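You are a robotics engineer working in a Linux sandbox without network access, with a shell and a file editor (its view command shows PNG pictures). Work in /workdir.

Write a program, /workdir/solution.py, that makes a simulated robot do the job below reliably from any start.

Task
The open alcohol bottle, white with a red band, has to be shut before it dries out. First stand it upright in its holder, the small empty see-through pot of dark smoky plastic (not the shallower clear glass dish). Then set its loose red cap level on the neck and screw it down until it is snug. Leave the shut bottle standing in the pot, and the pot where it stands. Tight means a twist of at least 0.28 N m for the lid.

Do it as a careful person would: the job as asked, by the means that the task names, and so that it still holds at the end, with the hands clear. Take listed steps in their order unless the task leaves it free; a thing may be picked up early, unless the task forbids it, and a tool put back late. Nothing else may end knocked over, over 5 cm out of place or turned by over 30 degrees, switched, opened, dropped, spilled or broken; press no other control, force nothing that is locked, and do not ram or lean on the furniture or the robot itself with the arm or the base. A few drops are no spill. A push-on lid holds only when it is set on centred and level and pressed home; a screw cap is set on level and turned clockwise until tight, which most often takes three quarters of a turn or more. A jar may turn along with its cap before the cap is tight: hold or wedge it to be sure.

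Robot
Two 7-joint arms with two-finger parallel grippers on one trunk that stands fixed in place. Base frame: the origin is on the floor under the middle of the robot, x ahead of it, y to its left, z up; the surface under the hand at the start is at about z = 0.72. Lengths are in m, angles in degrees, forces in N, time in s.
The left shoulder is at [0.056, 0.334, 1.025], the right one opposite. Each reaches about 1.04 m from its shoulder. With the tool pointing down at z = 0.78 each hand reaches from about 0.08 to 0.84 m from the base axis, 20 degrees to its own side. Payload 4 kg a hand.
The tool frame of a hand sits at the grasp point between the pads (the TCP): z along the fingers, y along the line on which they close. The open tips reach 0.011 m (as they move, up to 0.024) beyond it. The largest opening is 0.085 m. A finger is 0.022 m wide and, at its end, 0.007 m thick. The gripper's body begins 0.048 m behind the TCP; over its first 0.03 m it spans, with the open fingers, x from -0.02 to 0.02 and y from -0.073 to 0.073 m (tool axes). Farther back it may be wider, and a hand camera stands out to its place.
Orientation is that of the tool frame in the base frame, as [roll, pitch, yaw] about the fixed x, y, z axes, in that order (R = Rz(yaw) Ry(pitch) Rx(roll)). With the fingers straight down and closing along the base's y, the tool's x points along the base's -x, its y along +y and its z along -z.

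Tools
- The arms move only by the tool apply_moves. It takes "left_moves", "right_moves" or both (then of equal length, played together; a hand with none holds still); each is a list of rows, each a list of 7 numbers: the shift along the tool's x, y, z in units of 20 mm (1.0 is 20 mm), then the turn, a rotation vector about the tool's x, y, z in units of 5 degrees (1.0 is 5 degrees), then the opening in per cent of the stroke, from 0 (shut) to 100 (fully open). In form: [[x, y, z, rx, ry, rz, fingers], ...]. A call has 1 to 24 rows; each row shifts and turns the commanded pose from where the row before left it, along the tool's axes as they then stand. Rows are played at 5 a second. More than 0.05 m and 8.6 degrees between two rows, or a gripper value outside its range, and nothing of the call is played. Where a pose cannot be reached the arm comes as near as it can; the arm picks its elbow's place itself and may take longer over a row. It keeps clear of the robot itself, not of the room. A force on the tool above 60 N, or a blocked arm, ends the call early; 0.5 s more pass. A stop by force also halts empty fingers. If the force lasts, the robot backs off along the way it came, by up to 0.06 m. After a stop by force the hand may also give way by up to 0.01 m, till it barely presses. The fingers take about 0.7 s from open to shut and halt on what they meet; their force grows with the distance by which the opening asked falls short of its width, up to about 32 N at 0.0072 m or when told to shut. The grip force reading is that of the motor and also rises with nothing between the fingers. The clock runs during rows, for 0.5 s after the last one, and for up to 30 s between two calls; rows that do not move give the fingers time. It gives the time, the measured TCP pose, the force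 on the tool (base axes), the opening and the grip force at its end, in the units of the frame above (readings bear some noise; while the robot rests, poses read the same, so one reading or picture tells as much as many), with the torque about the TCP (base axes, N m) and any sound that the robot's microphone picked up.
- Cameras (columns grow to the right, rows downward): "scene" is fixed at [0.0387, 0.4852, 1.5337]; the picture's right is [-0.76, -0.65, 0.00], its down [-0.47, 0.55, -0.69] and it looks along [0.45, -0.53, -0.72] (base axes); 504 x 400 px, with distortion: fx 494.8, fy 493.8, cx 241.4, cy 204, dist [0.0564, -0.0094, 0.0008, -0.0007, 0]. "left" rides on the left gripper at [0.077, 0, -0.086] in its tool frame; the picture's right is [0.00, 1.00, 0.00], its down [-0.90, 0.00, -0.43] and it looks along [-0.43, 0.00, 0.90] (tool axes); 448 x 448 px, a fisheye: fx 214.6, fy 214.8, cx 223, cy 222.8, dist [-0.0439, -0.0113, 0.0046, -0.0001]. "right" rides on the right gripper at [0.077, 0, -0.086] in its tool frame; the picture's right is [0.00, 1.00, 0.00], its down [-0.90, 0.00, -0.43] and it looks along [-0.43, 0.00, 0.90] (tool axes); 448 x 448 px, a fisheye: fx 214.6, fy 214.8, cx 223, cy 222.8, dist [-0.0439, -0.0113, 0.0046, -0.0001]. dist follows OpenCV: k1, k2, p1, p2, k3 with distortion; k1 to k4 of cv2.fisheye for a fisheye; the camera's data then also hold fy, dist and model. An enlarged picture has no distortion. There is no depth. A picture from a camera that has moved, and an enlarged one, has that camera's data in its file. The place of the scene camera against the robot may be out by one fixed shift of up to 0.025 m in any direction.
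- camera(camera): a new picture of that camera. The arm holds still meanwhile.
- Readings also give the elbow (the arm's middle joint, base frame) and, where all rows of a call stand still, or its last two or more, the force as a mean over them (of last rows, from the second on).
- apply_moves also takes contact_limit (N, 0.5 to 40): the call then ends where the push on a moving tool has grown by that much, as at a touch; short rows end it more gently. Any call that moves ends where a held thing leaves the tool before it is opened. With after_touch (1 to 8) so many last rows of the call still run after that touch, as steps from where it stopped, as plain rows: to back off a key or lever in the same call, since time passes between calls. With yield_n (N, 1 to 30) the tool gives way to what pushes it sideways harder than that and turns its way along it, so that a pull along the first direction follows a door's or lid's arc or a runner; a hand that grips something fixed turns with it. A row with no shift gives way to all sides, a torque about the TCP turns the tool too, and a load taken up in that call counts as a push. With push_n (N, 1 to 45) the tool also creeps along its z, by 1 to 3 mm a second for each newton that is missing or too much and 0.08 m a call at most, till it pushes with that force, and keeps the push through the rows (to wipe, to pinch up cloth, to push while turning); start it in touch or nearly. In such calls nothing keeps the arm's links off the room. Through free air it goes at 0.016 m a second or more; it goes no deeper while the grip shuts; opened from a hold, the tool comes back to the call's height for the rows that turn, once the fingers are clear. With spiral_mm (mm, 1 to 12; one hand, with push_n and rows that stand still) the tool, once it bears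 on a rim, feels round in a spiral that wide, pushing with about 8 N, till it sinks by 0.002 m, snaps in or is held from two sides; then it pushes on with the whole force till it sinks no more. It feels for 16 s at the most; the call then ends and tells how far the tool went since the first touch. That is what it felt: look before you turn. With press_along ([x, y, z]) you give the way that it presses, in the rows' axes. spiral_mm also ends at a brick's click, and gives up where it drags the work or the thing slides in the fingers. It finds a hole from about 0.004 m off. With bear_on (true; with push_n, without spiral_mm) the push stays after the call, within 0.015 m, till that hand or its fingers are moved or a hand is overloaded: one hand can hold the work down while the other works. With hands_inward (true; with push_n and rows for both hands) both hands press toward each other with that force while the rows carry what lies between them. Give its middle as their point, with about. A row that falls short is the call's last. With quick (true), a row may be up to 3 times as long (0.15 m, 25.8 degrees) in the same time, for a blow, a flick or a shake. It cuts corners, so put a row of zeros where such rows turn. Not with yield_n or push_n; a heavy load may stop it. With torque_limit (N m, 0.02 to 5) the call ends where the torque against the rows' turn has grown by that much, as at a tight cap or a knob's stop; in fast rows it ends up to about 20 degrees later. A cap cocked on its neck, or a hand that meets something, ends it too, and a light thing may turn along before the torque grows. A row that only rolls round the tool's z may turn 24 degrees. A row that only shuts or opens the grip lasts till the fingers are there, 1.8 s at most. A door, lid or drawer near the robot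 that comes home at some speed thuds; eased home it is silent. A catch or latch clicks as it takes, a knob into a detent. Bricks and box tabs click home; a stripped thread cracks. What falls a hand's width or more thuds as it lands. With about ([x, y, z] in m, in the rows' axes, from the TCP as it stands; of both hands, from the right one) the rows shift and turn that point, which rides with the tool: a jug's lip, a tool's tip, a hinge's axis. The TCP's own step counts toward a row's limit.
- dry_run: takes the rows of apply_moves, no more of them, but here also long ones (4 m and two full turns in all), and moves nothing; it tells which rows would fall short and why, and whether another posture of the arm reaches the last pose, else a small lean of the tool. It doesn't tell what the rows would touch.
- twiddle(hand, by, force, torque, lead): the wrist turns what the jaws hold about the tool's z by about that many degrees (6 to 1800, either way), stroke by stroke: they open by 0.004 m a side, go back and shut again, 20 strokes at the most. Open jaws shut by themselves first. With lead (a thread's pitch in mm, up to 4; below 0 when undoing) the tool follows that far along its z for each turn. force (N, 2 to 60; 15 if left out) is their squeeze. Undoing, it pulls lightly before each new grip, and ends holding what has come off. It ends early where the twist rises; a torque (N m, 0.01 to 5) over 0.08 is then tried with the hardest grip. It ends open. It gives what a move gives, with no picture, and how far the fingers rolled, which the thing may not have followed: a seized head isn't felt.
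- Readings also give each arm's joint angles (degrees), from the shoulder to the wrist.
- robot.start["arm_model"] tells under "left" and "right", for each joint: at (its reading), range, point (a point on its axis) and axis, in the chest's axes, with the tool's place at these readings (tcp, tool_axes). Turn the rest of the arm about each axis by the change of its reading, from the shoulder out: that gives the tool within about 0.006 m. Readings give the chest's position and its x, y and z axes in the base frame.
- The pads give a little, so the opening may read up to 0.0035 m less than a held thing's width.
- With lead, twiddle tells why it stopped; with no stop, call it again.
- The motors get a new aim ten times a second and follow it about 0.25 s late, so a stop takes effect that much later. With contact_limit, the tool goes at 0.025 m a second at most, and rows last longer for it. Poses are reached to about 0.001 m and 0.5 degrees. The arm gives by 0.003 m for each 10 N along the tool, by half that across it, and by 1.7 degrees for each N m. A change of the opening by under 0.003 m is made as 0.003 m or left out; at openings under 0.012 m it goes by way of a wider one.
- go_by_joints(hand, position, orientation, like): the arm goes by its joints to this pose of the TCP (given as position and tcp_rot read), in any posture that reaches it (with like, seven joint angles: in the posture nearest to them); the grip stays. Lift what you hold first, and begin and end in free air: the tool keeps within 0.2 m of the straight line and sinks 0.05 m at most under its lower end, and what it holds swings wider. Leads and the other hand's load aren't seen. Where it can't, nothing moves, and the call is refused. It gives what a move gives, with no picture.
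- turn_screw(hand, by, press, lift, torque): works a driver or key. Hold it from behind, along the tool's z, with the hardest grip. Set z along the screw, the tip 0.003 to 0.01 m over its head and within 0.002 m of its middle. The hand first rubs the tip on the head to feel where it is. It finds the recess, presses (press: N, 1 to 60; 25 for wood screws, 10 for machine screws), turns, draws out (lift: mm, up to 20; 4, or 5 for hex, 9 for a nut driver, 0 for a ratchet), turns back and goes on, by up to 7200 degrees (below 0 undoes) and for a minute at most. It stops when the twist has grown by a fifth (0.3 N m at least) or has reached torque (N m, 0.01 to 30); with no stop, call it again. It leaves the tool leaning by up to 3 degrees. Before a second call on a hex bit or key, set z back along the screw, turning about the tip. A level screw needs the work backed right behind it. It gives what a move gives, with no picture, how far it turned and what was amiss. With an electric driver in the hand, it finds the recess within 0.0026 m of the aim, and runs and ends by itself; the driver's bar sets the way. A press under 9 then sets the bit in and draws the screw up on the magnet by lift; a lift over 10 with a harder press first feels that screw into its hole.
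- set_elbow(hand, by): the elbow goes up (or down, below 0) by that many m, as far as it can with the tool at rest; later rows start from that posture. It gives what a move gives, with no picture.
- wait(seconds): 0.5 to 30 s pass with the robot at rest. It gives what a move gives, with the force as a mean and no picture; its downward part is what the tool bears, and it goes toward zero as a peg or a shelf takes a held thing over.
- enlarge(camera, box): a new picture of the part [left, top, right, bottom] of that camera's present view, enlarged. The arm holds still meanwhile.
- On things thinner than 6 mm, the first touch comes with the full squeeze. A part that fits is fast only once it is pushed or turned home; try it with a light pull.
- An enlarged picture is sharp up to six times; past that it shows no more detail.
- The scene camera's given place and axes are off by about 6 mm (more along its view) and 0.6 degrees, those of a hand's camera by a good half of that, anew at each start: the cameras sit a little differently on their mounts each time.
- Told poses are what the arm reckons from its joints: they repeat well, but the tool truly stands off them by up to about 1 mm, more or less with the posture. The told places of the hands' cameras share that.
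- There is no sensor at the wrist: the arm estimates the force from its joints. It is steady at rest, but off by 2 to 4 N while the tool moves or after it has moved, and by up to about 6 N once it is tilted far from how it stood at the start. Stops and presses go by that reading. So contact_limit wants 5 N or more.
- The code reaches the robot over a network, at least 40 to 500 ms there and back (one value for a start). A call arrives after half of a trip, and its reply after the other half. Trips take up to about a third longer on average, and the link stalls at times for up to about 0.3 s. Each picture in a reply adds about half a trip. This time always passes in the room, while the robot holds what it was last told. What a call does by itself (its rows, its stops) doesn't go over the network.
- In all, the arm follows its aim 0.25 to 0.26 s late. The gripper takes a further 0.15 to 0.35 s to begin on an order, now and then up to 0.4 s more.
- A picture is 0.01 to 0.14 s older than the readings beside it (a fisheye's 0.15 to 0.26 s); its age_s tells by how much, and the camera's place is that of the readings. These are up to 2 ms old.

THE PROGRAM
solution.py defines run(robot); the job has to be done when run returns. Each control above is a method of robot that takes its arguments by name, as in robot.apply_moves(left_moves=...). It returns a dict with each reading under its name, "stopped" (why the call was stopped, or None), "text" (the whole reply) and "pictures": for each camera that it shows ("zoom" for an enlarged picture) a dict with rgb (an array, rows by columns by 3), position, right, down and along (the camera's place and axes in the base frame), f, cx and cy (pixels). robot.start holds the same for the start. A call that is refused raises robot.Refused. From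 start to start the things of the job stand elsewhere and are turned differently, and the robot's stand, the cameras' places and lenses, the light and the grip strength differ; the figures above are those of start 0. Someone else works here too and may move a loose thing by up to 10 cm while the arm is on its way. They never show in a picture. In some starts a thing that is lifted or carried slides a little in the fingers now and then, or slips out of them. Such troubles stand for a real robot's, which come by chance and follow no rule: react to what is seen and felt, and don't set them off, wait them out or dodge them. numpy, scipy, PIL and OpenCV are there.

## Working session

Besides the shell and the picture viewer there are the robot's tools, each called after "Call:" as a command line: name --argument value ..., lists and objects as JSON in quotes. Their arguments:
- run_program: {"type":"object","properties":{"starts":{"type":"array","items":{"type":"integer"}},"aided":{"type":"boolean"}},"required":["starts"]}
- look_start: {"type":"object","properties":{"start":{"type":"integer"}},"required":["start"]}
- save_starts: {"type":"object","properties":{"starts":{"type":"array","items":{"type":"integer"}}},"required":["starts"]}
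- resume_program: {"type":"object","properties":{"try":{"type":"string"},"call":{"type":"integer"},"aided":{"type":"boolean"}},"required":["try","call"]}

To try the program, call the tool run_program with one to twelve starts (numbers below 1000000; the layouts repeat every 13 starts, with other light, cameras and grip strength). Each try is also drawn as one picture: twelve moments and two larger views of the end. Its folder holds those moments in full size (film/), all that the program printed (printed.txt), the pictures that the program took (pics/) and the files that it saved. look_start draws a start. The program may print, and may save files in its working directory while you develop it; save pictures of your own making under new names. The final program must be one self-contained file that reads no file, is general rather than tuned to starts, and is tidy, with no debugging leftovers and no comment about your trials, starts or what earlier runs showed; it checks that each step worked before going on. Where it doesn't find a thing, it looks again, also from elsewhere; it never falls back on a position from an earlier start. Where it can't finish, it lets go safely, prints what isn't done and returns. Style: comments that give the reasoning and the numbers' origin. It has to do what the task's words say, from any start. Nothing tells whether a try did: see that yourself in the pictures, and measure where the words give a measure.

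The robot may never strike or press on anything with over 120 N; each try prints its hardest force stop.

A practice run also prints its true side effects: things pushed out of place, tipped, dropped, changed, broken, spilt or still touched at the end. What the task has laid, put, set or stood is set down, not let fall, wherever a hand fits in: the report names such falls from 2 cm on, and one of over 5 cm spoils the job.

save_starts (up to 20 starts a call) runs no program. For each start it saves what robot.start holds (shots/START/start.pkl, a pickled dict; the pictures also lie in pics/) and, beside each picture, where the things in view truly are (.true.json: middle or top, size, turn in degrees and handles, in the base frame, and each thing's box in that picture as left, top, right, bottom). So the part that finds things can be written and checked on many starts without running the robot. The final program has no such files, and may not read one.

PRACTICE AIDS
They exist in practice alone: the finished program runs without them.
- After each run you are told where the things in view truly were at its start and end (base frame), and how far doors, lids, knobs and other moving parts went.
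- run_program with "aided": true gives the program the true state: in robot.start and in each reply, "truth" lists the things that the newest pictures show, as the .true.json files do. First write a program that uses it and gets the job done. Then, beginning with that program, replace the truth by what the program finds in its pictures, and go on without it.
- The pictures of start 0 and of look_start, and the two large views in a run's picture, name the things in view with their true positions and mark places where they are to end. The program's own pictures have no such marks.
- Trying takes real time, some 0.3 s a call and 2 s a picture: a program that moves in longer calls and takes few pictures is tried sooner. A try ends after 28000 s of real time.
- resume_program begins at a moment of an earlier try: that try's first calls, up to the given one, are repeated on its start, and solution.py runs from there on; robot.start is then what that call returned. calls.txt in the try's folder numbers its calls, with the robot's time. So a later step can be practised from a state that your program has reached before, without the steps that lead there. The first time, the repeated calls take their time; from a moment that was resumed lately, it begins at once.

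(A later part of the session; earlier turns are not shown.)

```bash
cd /workdir; cat > dev/a1.py <<'E'
import numpy as np, cv2, json, warnings
from scipy.spatial.transform import Rotation
warnings.simplefilter('ignore')
TABLE = 0.72
UPPER, FORE, HAND = 0.4208, 0.3143, 0.3093
TRAVEL = 0.98

class Trouble(Exception): pass

def at(p, z): return np.array([p[0], p[1], z], float)
def heading(a): return np.array([np.cos(np.radians(a)), np.sin(np.radians(a)), 0.0])
def attitude(az, tilt):
    return Rotation.from_euler('ZY', [az, -tilt], degrees=True).as_matrix() @ np.diag([-1., 1, -1])

def project(pic, P):
    P = np.atleast_2d(P) - pic['position']
    x, y, z = P @ pic['right'], P @ pic['down'], P @ pic['along']
    d = pic.get('dist')
    r = np.hypot(x, y); th = np.arctan2(r, z)
    k = th*(1+d[0]*th**2+d[1]*th**4+d[2]*th**6+d[3]*th**8)/np.maximum(r, 1e-9)
    return np.stack([pic['f']*x*k+pic['cx'], pic.get('fy', pic['f'])*y*k+pic['cy']], -1)

def balls(opening):
    w = opening/2
    b = [(0, s*y, z, r) for s in (-1, 1) for y, z, r in ((w+.003, .010, .012), (w+.005, -.012, .014), (w*.6+.028, -.04, .021), (w*.6+.022, -.07, .023))]
    b += [(0, 0, -.072, .024), (0, 0, -.11, .04), (0, 0, -.145, .043)] + [(0, 0, -z, .048) for z in (.18, .22, .26, .31)]
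    b += [(.08, 0, -.098, .026), (.05, 0, -.125, .02), (.06, .025, -.18, .032), (.06, -.025, -.18, .032)]
    return np.array(b)

def clearance(p, R, opening, posts):
    b = balls(opening); c = p + b[:, :3] @ R.T
    best = 1.0
    for x, y, r, top in posts:
        d = np.hypot(np.maximum(np.hypot(c[:, 0]-x, c[:, 1]-y)-r, 0), np.maximum(c[:, 2]-top, 0)) - b[:, 3]
        best = min(best, d.min())
    return best

class Hand:
    def __init__(s, job, name):
        s.job, s.name = job, name
        s.side = 1 if name == 'left' else -1
        s.shoulder = np.array([0.06, 0.335*s.side, 1.025])
        s.p, s.R = s.measured()
        s.az = (np.degrees(np.arctan2(-s.R[0, 1], s.R[1, 1]))); s.tilt = 0.0
        s.grip = 100.
    def read(s, k): return s.job.reply[s.name+'_'+k]
    def measured(s): return np.array(s.read('position'), float), Rotation.from_euler('xyz', s.read('tcp_rot'), degrees=True).as_matrix()
    def bearing(s, p): return np.degrees(np.arctan2(p[1]-s.shoulder[1], p[0]-s.shoulder[0]))
    def az_for(s, p, roll): return s.bearing(p) + s.side*roll
    def ease(s, p, R):
        W = p - HAND*R[:, 2]; v = W - s.shoulder; d = np.linalg.norm(v)
        if not 0.27 < d < 0.72: return -1.0
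        u = v/d; up = np.array([0, 0, 1.])-u[2]*u; up /= np.linalg.norm(up)
        a = (UPPER**2-FORE**2+d*d)/(2*d); E = s.shoulder + a*u + np.sqrt(UPPER**2-a*a)*up
        bend = np.degrees(np.arccos(np.clip((W-E) @ R[:, 2]/FORE, -1, 1)))
        return min(d-0.29, 0.71-d, (114-bend)*0.003, np.hypot(*v[:2])-0.16)
    def rows(s, p, az, tilt, step, astep=8.0):
        n = int(max(1, np.ceil(max(np.linalg.norm(p-s.p)/step, np.hypot(az-s.az, tilt-s.tilt)/astep))))
        out, P, R = [], s.p, s.R
        for k in np.arange(1, n+1)/n:
            P1, R1 = s.p+k*(p-s.p), attitude(s.az+k*(az-s.az), s.tilt+k*(tilt-s.tilt))
            out.append([*(R.T @ (P1-P)/0.02), *(Rotation.from_matrix(R.T @ R1).as_rotvec(degrees=True)/5), s.grip]); P, R = P1, R1
        return [[float(v) for v in r] for r in out]
    def move(s, p=None, az=None, tilt=None, step=0.04, astep=7.5, **kw):
        p = s.p if p is None else np.array(p, float); az = s.az if az is None else az; tilt = s.tilt if tilt is None else tilt
        rows = s.rows(p, az, tilt, step, astep)
        stop = None
        for i in range(0, len(rows), 24):
            stop = s.job.call('apply_moves', **{s.name+'_moves': rows[i:i+24]}, **kw)['stopped']
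            if stop: break
        q, Q = s.measured()
        if stop:
            d = p-s.p; k = (q-s.p) @ d/max(d @ d, 1e-12)
            if az != s.az:
                a = np.degrees(np.arctan2(-Q[0, 1], Q[1, 1])); mid = (az+s.az)/2; az = mid+(a-mid+180) % 360-180
            tilt = s.tilt+np.clip(k, 0, 1)*(tilt-s.tilt)
            p = s.p+k*d
        s.p, s.az, s.tilt, s.R = p, az, tilt, attitude(az, tilt)
        e, ea = np.linalg.norm(q-p), np.degrees(Rotation.from_matrix(Q.T @ s.R).magnitude())
        s.job.log(s, 'move az %.0f t %.0f err %.1f %.1f' % (az, tilt, e*1e3, ea))
        if e > 0.006 or ea > 3: raise Trouble('short')
        return stop
    def fingers(s, g):
        s.grip = float(g); s.job.call('apply_moves', **{s.name+'_moves': [[0]*6+[s.grip]]}); s.job.log(s, 'fingers')
        return s.read('opening')
    def rise(s, z=TRAVEL):
        if s.p[2] < z: s.move(at(s.p, z))
    def park(s):
        s.rise(); p = np.array([0.36, 0.58*s.side, 1.05]); s.move(p, s.az_for(p, 90), 0)
    def shot(s, tag, P=None, size=None):
        pic = s.job.call('camera', camera=s.name)['pictures'][s.name]
        s.job.keep(tag, pic, s)
        if P is not None:
            u, v = project(pic, P)[0]; half = int(np.clip(pic['f']*size/np.linalg.norm(P-pic['position']), 38, 150))
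            u, v = np.clip([u, v], half, 447-half).astype(int)
            z = s.job.call('enlarge', camera=s.name, box=[int(u-half), int(v-half), int(u+half), int(v+half)])['pictures']['zoom']
            s.job.keep(tag+'_z', z, s)

class Job:
    def __init__(s, robot):
        s.robot, s.reply = robot, robot.start
        s.hands = [Hand(s, 'left'), Hand(s, 'right')]
        s.T = {}; s.update(); s.kept = []
    def update(s):
        for t in s.reply.get('truth', []):
            n = {'alcohol bottle': 'bottle', 'smoky plastic pot': 'pot', 'distilled water bottle': 'water', 'glass dish': 'dish'}.get(t['name'])
            if t['name'] == 'lid':
                w = [u for u in s.reply['truth'] if u['name'] == 'distilled water bottle']
                w = w[0]['centre'] if w else s.T.get('water', {'centre': [0, 0, 0]})['centre']
                if np.hypot(t['centre'][0]-w[0], t['centre'][1]-w[1]) > 0.005 and not (t['centre'][2] == 0.863 and t['yaw'] == -90): n = 'cap'
            if n: s.T[n] = t
    def pos(s, n): return np.array(s.T[n]['centre'])
    def call(s, what, **kw):
        r = getattr(s.robot, what)(**kw)
        if 'left_position' in r: s.reply = r
        else: s.reply = {**s.reply, 'truth': r.get('truth', [])}
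        s.update()
        return r
    def keep(s, tag, pic, h):
        import pickle
        pickle.dump(dict(tag=tag, pic=pic, truth=dict(s.T), tool=h.measured(), hand=h.name), open('k%03d_%s.pkl' % (len(s.kept), tag), 'wb')); s.kept.append(tag)
    def log(s, h, what):
        r = s.reply
        extra = [k for k in r if not k.startswith(('left_', 'right_', 'chest', 'stopped')) and k not in ('text', 'truth', 'pictures', 'clock') and 'joints allow' not in k]
        print('%6.1f' % r['clock'], h.name[0], what, h.read('position'), 'F', h.read('ft_force'), 'op', h.read('opening'), h.read('grasp_force'), 'q', np.round(h.read('joint angles')).astype(int).tolist(), 'el %.2f' % h.read('elbow')[2], r['stopped'] or '', [(k, r[k]) for k in extra] or '',
              '|', ' '.join('%s %s y%d t%d' % (n, s.T[n]['centre'], s.T[n]['yaw'], s.T[n]['tilt']) for n in ('bottle', 'cap', 'pot', 'water') if n in s.T))
    def posts(s, *names):
        out = []
        for n in names:
            if n not in s.T: continue
            x, y, _ = s.pos(n)
            out += [(x, y, .026, .83), (x, y, .02, .845), (x, y, .015, .876)] if n in ('water', 'bottle') else [(x, y, .032, .77)] if n == 'pot' else [(x, y, .037, .754)]
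        return out
    def plan_carry(s, h, a, b, opening, pa, pb):
        best = (-9, None)
        for tilt in (0, 15, 30):
            ends = []
            for p, posts in ((a, pa), (b, pb)):
                o = []
                for roll in range(30, 331, 15):
                    az = h.az_for(p, roll); R = attitude(az, tilt)
                    m = min(min(h.ease(at(p, z), R) for z in (p[2], TRAVEL)), 0.03)
                    c = min(min(clearance(p+[0, 0, dz], R, opening, posts) for dz in (0, .03, .06, .1)), 0.025)
                    o.append((min(m, c*1.2)-abs(roll-60)*1e-5, az, m, c))
                ends.append(max(o))
            sc = min(e[0] for e in ends)-tilt*2e-4
            if sc > best[0]: best = (sc, tilt, ends[0][1], ends[1][1], ends)
        return best
    def plan_hold(s, pot):
        o = []
        for h, w in (s.hands, s.hands[::-1]):
            for phi in np.arange(30, 106, 5)*-h.side:
                R = attitude(phi+180, -87); p = at(pot, .795)
                m = min(h.ease(at(p-b*heading(phi), z), R) for b, z in ((0, .795), (.05, .795), (.05, 1.0)))
                c = min(clearance(p-b*heading(phi), R, .085, s.posts('water', 'dish')) for b in (0, .05))
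                t = w.ease(at(pot, .95), attitude(0, 0))
                o.append((min(m, c, t, .04)-abs(abs(phi)-65)*5e-5, phi, h.name, h, w, m, c, t))
        return max(o, key=lambda e: e[0])
    def run(s):
        s.call('camera', camera='scene')
        for h in s.hands:
            if len(s.T) < 5: h.shot('more')
        sc, phi, _, H, W, *m = s.plan_hold(s.pos('pot')); print('hold', sc, phi, H.name, m)
        H.park(); H.shot('park')
        pot = s.pos('pot')
        for roll in (60, 240):
            az = W.az_for(pot, roll)
            W.rise(); W.move(at(pot+.077*heading(az), 0.93), az, 0) if roll == 240 else (W.move(at(pot+.077*heading(az), TRAVEL), az, 0), W.move(at(W.p, .93)))
            W.shot('pot', at(pot, .77), .05)
        for k in range(4):
            b = s.pos('bottle'); pot = s.pos('pot')
            pl = s.plan_carry(W, at(b, .825), at(pot, .829), .085, s.posts('water', 'pot'), s.posts('water')); print('bottle plan', pl)
            _, tilt, az, az2, _ = pl
            W.rise(); W.move(at(b, TRAVEL), az, tilt); W.move(at(b, .91)); W.shot('bottle', at(b, .83), .055)
            if np.linalg.norm(s.pos('bottle')-b) < .004: break
            print('MOVED bottle')
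        W.move(at(b, .825), step=.015); W.fingers(0); W.shot('gripped', at(b, .82), .055)
        W.move(at(b, .83), step=.005); W.move(at(b, .89), step=.015)
        n = int(np.linalg.norm((pot-b)[:2])/.1)+1
        for k in np.arange(1, n+1)/n:
            W.move(at(b+k*(pot-b), .89), az+k*(az2-az), step=.025)
            if W.read('opening') < .04: raise Trouble('dropped bottle')
        W.shot('held', at(pot, .86), .06)
        W.move(at(W.p+s.pos('pot')-s.pos('bottle'), .885))
        W.move(at(W.p, .815), step=.005, contact_limit=6); W.fingers(100); W.move(at(W.p, .92), step=.02)
        W.shot('neck', at(pot, .85), .04)
        for k in range(4):
            c = s.pos('cap'); b = s.pos('bottle')
            pl = s.plan_carry(W, at(c, .746), at(b, .889), .05, s.posts('water', 'pot', 'bottle', 'dish'), s.posts('water')); print('cap plan', pl)
            _, tilt, az, az2, _ = pl
            z = TABLE+.003+.023*np.cos(np.radians(tilt))+.009*np.sin(np.radians(tilt))
            W.grip = 60.; W.rise(); W.move(at(c, TRAVEL), az, tilt); W.shot('capfar'); W.move(at(c, .80)); W.shot('cap', c, .03)
            if np.linalg.norm(s.pos('cap')-c) < .004: break
            print('MOVED cap')
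        W.move(at(c, z), step=.01); W.fingers(0); W.shot('capgripped', c, .03)
        W.move(at(c, z+.01), step=.005); W.move(at(c, .80), step=.015); W.move(at(c, .94), step=.025)
        for k in np.arange(1, 4)/3:
            W.move(at(c+k*(b-c), .94), az+k*(az2-az), step=.025)
            if W.read('opening') < .02: raise Trouble('dropped cap')
        W.shot('capheld', at(b, .89), .045)
        W.move(at(W.p+s.pos('bottle')-s.pos('cap'), .91))
        W.move(at(W.p, .875), step=.002, contact_limit=6); W.fingers(60); W.move(at(W.p, .93), step=.02)
        b = s.pos('bottle')
        sc, phi, _, H, W2, *m = s.plan_hold(b); print('hold', sc, phi, H.name, m)
        for roll in (120, 300):
            W.move(at(b, .93), W.az_for(b, roll), 0); W.shot('capon', at(b, .87), .03)
        W.move(at(b, 1.0))
        p = at(b-.05*heading(phi), 1.0); R = attitude(phi+180, -87)
        wr = p-HAND*R[:, 2]
        like = [-H.side*H.bearing(wr), 50, 0, 125, 0, -85, 0]
        W.move(at(b+.12*heading(phi), 1.05))
        s.call('go_by_joints', hand=H.name, position=p.tolist(), orientation=Rotation.from_matrix(R).as_euler('xyz', degrees=True).tolist(), like=like)
        H.p, H.az, H.tilt, H.R = p, phi+180, -87, R; s.log(H, 'joints')
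        H.move(at(p, .795), step=.025); H.shot('side', at(b, .84), .055)
        H.move(at(s.pos('bottle')-.004*heading(phi), .795), step=.015); H.fingers(0); H.shot('holding', at(b, .865), .028)
        W.move(at(b, 1.0)); W.move(at(b, .93)); W.shot('capon2', at(b, .87), .03)
        c = s.pos('cap')
        W.move(at(c, .8875), step=.015); W.fingers(0)
        m0 = np.mean([s.call('wait', seconds=.5)[H.name+'_moment'][2] for i in range(3)])
        if W.side < 0:
            W.fingers(60); W.move(at(c, .92)); W.move(az=W.az_for(b, 40)); W.move(at(c, .8875), step=.015); W.fingers(0)
        az0 = W.az
        for a in list(range(30, 181, 30))+list(range(190, 290, 10)):
            W.move(at(c, .8875-.004*a/360), az0-a, astep=6)
            tq = m0-H.read('moment')[2]; print('TQ', a, round(tq, 2))
            if tq > .45: break
        W.fingers(60); W.move(at(c, .98)); H.shot('tight', at(b, .865), .028); H.fingers(100); H.move(at(p, .795), step=.015); H.move(p)

def run(robot):
    j = Job(robot)
    try: j.run()
    except Trouble as e:
        print('TROUBLE', e); j.call('wait', seconds=2); j.call('camera', camera='scene')
        for h in j.hands: h.shot('trouble'); j.log(h, 'end')
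E
cp dev/a1.py solution.py
```

```text
(no output)
```

Call:
run_program --starts '[0,2]' --aided true

```text
start 0: the program ran to its end; ended at 147 s after 109 calls; force stops 0; side effects: none; picture: runs/009_start0/film.png
truly, at the start (base frame, m): alcohol bottle middle [0.335, 0.121, 0.794], turned 101.0 degrees; dark jar top [0.463, 0.009, 0.724], turned -66.0 degrees; lid middle [0.484, -0.165, 0.863], turned -90.0 degrees; distilled water bottle middle [0.484, -0.165, 0.794], turned -90.0 degrees; lid middle [0.42, -0.17, 0.728], turned 90.0 degrees; red parts tray middle [0.499, -0.295, 0.729], turned 90.0 degrees; glass dish middle [0.582, -0.015, 0.737], turned 90.0 degrees; smoky plastic pot middle [0.463, 0.009, 0.745], turned -66.0 degrees; yellow power board middle [0.636, 0.222, 0.753], turned 97.0 degrees; blue tape roll middle [0.713, 0.286, 0.735], turned 90.0 degrees; pink knob middle [0.52, 0.55, 0.728], turned 90.0 degrees; scorched short fuse middle [0.608, 0.158, 0.728], turned 97.0 degrees; board scrubbing brush middle [0.552, 0.155, 0.728], turned 90.0 degrees; open tin of tip tinner middle [0.625, 0.54, 0.726], turned 90.0 degrees; blue spare relay middle [0.527, -0.405, 0.732], turned 90.0 degrees; disc thermostat middle [0.474, -0.405, 0.729], turned 90.0 degrees
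truly, at the end (base frame, m): alcohol bottle middle [0.459, 0.01, 0.798], turned 83.0 degrees; dark jar top [0.461, 0.01, 0.724], turned -67.0 degrees; lid middle [0.459, 0.01, 0.867], turned 172.0 degrees; lid middle [0.484, -0.165, 0.863], turned -90.0 degrees; smoky plastic pot middle [0.461, 0.01, 0.745], turned -67.0 degrees; distilled water bottle middle [0.484, -0.165, 0.794], turned -90.0 degrees; glass dish middle [0.582, -0.015, 0.737], turned 90.0 degrees; board scrubbing brush middle [0.552, 0.155, 0.728], turned 90.0 degrees; yellow power board middle [0.636, 0.222, 0.753], turned 97.0 degrees; wire clip jaw middle [0.722, 0.035, 0.726], turned to -0.0 degrees (shut 0.0, open 26.0); green wire clip middle [0.722, 0.035, 0.723], turned 60.0 degrees; red parts tray middle [0.499, -0.295, 0.729], turned 90.0 degrees; flux paste box middle [0.744, 0.151, 0.735], turned 138.0 degrees; sixth board button middle [0.781, 0.057, 0.731], slid to -0.0 (shut 0.0, open 0.001); transistor packet middle [0.791, -0.096, 0.752], turned 110.0 degrees; white parts tub middle [0.787, -0.096, 0.75], turned 90.0 degrees
truly, parts that move: wire clip jaw turns from 0 (shut) to 26 (open) degrees: -0 at the start, -0 to -0 on the way, -0 at the end; temperature dial turns from -120 (shut) to 120 (open) degrees: -120 at the start, -120 to -120 on the way, -120 at the end; sixth board button slides from 0 (shut) to 1 (open) mm: -0 at the start, -0 to -0 on the way, -0 at the end
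7 [0.4592, 0.0091, 0.8837] F [1.6, -0.9, 5.6] op 0.0291 32.2 q [55, 39, 24, 85, -17, 60, -96] el 1.35   | bottle [0.459, 0.01, 0.798] y83 t0 cap [0.458, 0.01, 0.868] y-168 t0 pot [0.461, 0.01, 0.745] y-67 t0 water [0.484, -0.165, 0.794] y-90 t0
TQ 250 0.11
 136.8 r move az -259 t 0 err 1.6 0.9 [0.4591, 0.0087, 0.8836] F [-0.2, -2.4, 6.1] op 0.0291 31.7 q [56, 39, 26, 85, -19, 60, -104] el 1.35   | bottle [0.459, 0.01, 0.798] y83 t0 cap [0.458, 0.01, 0.868] y-177 t0 pot [0.461, 0.01, 0.745] y-67 t0 water [0.484, -0.165, 0.794] y-90 t0
TQ 260 0.31
 137.8 r move az -269 t 0 err 1.8 1.0 [0.4582, 0.0088, 0.8835] F [0.1, -1.3, 5.3] op 0.0291 31.7 q [58, 39, 29, 85, -20, 60, -112] el 1.35   | bottle [0.458, 0.01, 0.798] y82 t0 cap [0.458, 0.01, 0.868] y173 t0 pot [0.461, 0.01, 0.745] y-67 t0 water [0.484, -0.165, 0.794] y-90 t0
TQ 270 0.44
 138.8 r move az -279 t 0 err 1.2 1.3 [0.4584, 0.0101, 0.8833] F [-1.0, -2.0, 4.7] op 0.0297 32.2 q [59, 40, 31, 85, -22, 61, -120] el 1.35   | bottle [0.458, 0.01, 0.798] y82 t0 cap [0.458, 0.01, 0.867] y170 t0 pot [0.461, 0.01, 0.745] y-67 t0 water [0.484, -0.165, 0.794] y-90 t0
TQ 280 0.72
 140.4 r fingers [0.4582, 0.0101, 0.8833] F [-2.1, -0.1, 1.1] op 0.0515 0.0 q [59, 40, 31, 85, -22, 61, -120] el 1.35   | bottle [0.459, 0.01, 0.798] y83 t0 cap [0.459, 0.01, 0.868] y172 t0 pot [0.461, 0.01, 0.745] y-67 t0 water [0.484, -0.165, 0.794] y-90 t0
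 141.6 r move az -279 t 0 err 2.8 0.2 [0.4581, 0.0091, 0.9775] F [-0.6, -0.1, -0.1] op 0.0515 0.0 q [60, 34, 34, 76, -19, 75, -125] el 1.37   | bottle [0.459, 0.01, 0.798] y83 t0 cap [0.459, 0.01, 0.868] y172 t0 pot [0.461, 0.01, 0.745] y-67 t0 water [0.484, -0.165, 0.794] y-90 t0
 143.3 l fingers [0.4582, 0.014, 0.7953] F [1.0, 1.9, -3.6] op 0.0851 0.1 q [-2, 77, -5, 115, 80, -84, 13] el 1.12   | bottle [0.459, 0.01, 0.798] y83 t0 cap [0.459, 0.01, 0.867] y172 t0 pot [0.461, 0.01, 0.745] y-67 t0 water [0.484, -0.165, 0.794] y-90 t0
 144.7 l move az 100 t -87 err 0.7 0.1 [0.4499, 0.0589, 0.7954] F [-0.1, 0.3, -2.4] op 0.0851 0.1 q [-7, 77, -2, 116, 86, -86, 14] el 1.12   | bottle [0.459, 0.01, 0.798] y83 t0 cap [0.459, 0.01, 0.867] y172 t0 pot [0.461, 0.01, 0.745] y-67 t0 water [0.484, -0.165, 0.794] y-90 t0
 146.5 l move az 100 t -87 err 0.7 0.2 [0.4499, 0.0596, 1.0005] F [-0.1, 1.9, -5.6] op 0.0851 0.1 q [-8, 44, -3, 128, 87, -84, -8] el 1.33   | bottle [0.459, 0.01, 0.798] y83 t0 cap [0.459, 0.01, 0.867] y172 t0 pot [0.461, 0.01, 0.745] y-67 t0 water [0.484, -0.165, 0.794] y-90 t0

start 2: the program ran to its end; ended at 130 s after 106 calls; force stops 0; side effects: none; picture: runs/009_start2/film.png
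truly, at the start (base frame, m): alcohol bottle middle [0.475, -0.216, 0.794], turned -35.0 degrees; dark jar top [0.452, 0.279, 0.724], turned 126.0 degrees; smoky plastic pot middle [0.452, 0.279, 0.745], turned 126.0 degrees; board scrubbing brush middle [0.602, 0.255, 0.728], turned 90.0 degrees; glass dish middle [0.632, 0.085, 0.737], turned 90.0 degrees; lid middle [0.635, -0.115, 0.863], turned -90.0 degrees; yellow power board middle [0.686, 0.322, 0.753], turned 97.0 degrees; lid middle [0.47, -0.07, 0.728], turned 90.0 degrees; distilled water bottle middle [0.635, -0.115, 0.794], turned -90.0 degrees; wire clip jaw middle [0.772, 0.135, 0.726], turned to -0.0 degrees (shut 0.0, open 26.0); disc thermostat middle [0.625, -0.355, 0.729], turned 90.0 degrees; grey AA cell middle [0.617, -0.418, 0.731], turned 90.0 degrees; flux paste box middle [0.794, 0.251, 0.735], turned 138.0 degrees; blue AA cell middle [0.645, -0.418, 0.731], turned 90.0 degrees; red parts tray middle [0.65, -0.245, 0.729], turned 90.0 degrees; blue spare relay middle [0.678, -0.355, 0.732], turned 90.0 degrees
truly, at the end (base frame, m): alcohol bottle middle [0.452, 0.278, 0.798], turned 39.0 degrees; lid middle [0.452, 0.278, 0.867], turned -143.0 degrees; smoky plastic pot middle [0.452, 0.279, 0.745], turned 126.0 degrees; board scrubbing brush middle [0.602, 0.255, 0.728], turned 90.0 degrees; yellow power board middle [0.686, 0.322, 0.753], turned 97.0 degrees; glass dish middle [0.632, 0.085, 0.737], turned 90.0 degrees; blue tape roll middle [0.763, 0.386, 0.735], turned 90.0 degrees; flux paste box middle [0.794, 0.251, 0.735], turned 138.0 degrees; lid middle [0.635, -0.115, 0.863], turned -90.0 degrees; wire clip jaw middle [0.772, 0.135, 0.726], turned to -0.0 degrees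 (shut 0.0, open 26.0)
truly, parts that move: wire clip jaw turns from 0 (shut) to 26 (open) degrees: -0 at the start, -0 to -0 on the way, -0 at the end; sixth board button slides from 0 (shut) to 1 (open) mm: -0 at the start, -0 to -0 on the way, -0 at the end
8, -0.1, 5.2] op 0.0297 32.9 q [-25, 31, -46, 109, 28, 52, 103] el 1.39   | bottle [0.452, 0.278, 0.798] y39 t0 cap [0.452, 0.278, 0.868] y-123 t0 pot [0.452, 0.279, 0.745] y126 t0 water [0.635, -0.115, 0.794] y-90 t0
TQ 250 -0.01
 120.8 l move az 32 t 0 err 0.4 0.5 [0.4517, 0.2778, 0.8846] F [0.6, 0.4, 7.1] op 0.0297 32.6 q [-26, 32, -48, 109, 30, 52, 111] el 1.38   | bottle [0.452, 0.278, 0.798] y38 t0 cap [0.452, 0.278, 0.868] y-133 t0 pot [0.452, 0.279, 0.745] y126 t0 water [0.635, -0.115, 0.794] y-90 t0
TQ 260 0.32
 121.8 l move az 22 t 0 err 0.3 1.0 [0.4518, 0.2778, 0.8845] F [-0.3, -1.3, 5.7] op 0.0297 33.2 q [-28, 33, -51, 109, 32, 53, 118] el 1.38   | bottle [0.452, 0.278, 0.798] y38 t0 cap [0.452, 0.278, 0.868] y-142 t0 pot [0.452, 0.279, 0.745] y126 t0 water [0.635, -0.115, 0.794] y-90 t0
TQ 270 0.43
 122.7 l move az 12 t 0 err 0.6 0.9 [0.4525, 0.2781, 0.8841] F [0.1, 0.9, 5.8] op 0.0291 32.9 q [-29, 34, -54, 109, 34, 54, 127] el 1.38   | bottle [0.452, 0.278, 0.798] y38 t0 cap [0.452, 0.278, 0.867] y-145 t0 pot [0.452, 0.279, 0.745] y126 t0 water [0.635, -0.115, 0.794] y-90 t0
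TQ 280 0.39
 124.3 l fingers [0.4523, 0.2783, 0.8841] F [-0.8, 0.8, -0.2] op 0.0513 0.1 q [-29, 34, -54, 109, 34, 54, 127] el 1.38   | bottle [0.452, 0.278, 0.798] y39 t0 cap [0.452, 0.278, 0.868] y-143 t0 pot [0.452, 0.279, 0.745] y126 t0 water [0.635, -0.115, 0.794] y-90 t0
 125.4 l move az 12 t 0 err 2.0 0.2 [0.4512, 0.2782, 0.9782] F [0.1, 0.7, -0.3] op 0.0513 0.0 q [-35, 27, -61, 100, 25, 68, 135] el 1.40   | bottle [0.452, 0.278, 0.798] y39 t0 cap [0.452, 0.278, 0.868] y-143 t0 pot [0.452, 0.279, 0.745] y126 t0 water [0.635, -0.115, 0.794] y-90 t0
 127.1 r fingers [0.4505, 0.2745, 0.7961] F [-1.9, 0.1, 0.2] op 0.0852 0.1 q [43, 77, -11, 102, 19, -83, 10] el 1.12   | bottle [0.452, 0.278, 0.798] y39 t0 cap [0.452, 0.278, 0.867] y-143 t0 pot [0.452, 0.279, 0.745] y126 t0 water [0.635, -0.115, 0.794] y-90 t0
 128.5 r move az 245 t -87 err 0.4 0.1 [0.4306, 0.2327, 0.7953] F [-1.8, 1.3, -0.1] op 0.0852 0.0 q [42, 77, -10, 110, 20, -90, 12] el 1.12   | bottle [0.452, 0.278, 0.798] y39 t0 cap [0.452, 0.278, 0.867] y-143 t0 pot [0.452, 0.279, 0.745] y126 t0 water [0.635, -0.115, 0.794] y-90 t0
 130.2 r move az 245 t -87 err 0.3 0.1 [0.431, 0.2326, 1.0002] F [-0.8, -0.8, -0.1] op 0.0852 0.1 q [39, 46, -14, 121, 16, -71, 6] el 1.32   | bottle [0.452, 0.278, 0.798] y39 t0 cap [0.452, 0.278, 0.867] y-143 t0 pot [0.452, 0.279, 0.745] y126 t0 water [0.635, -0.115, 0.794] y-90 t0
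```

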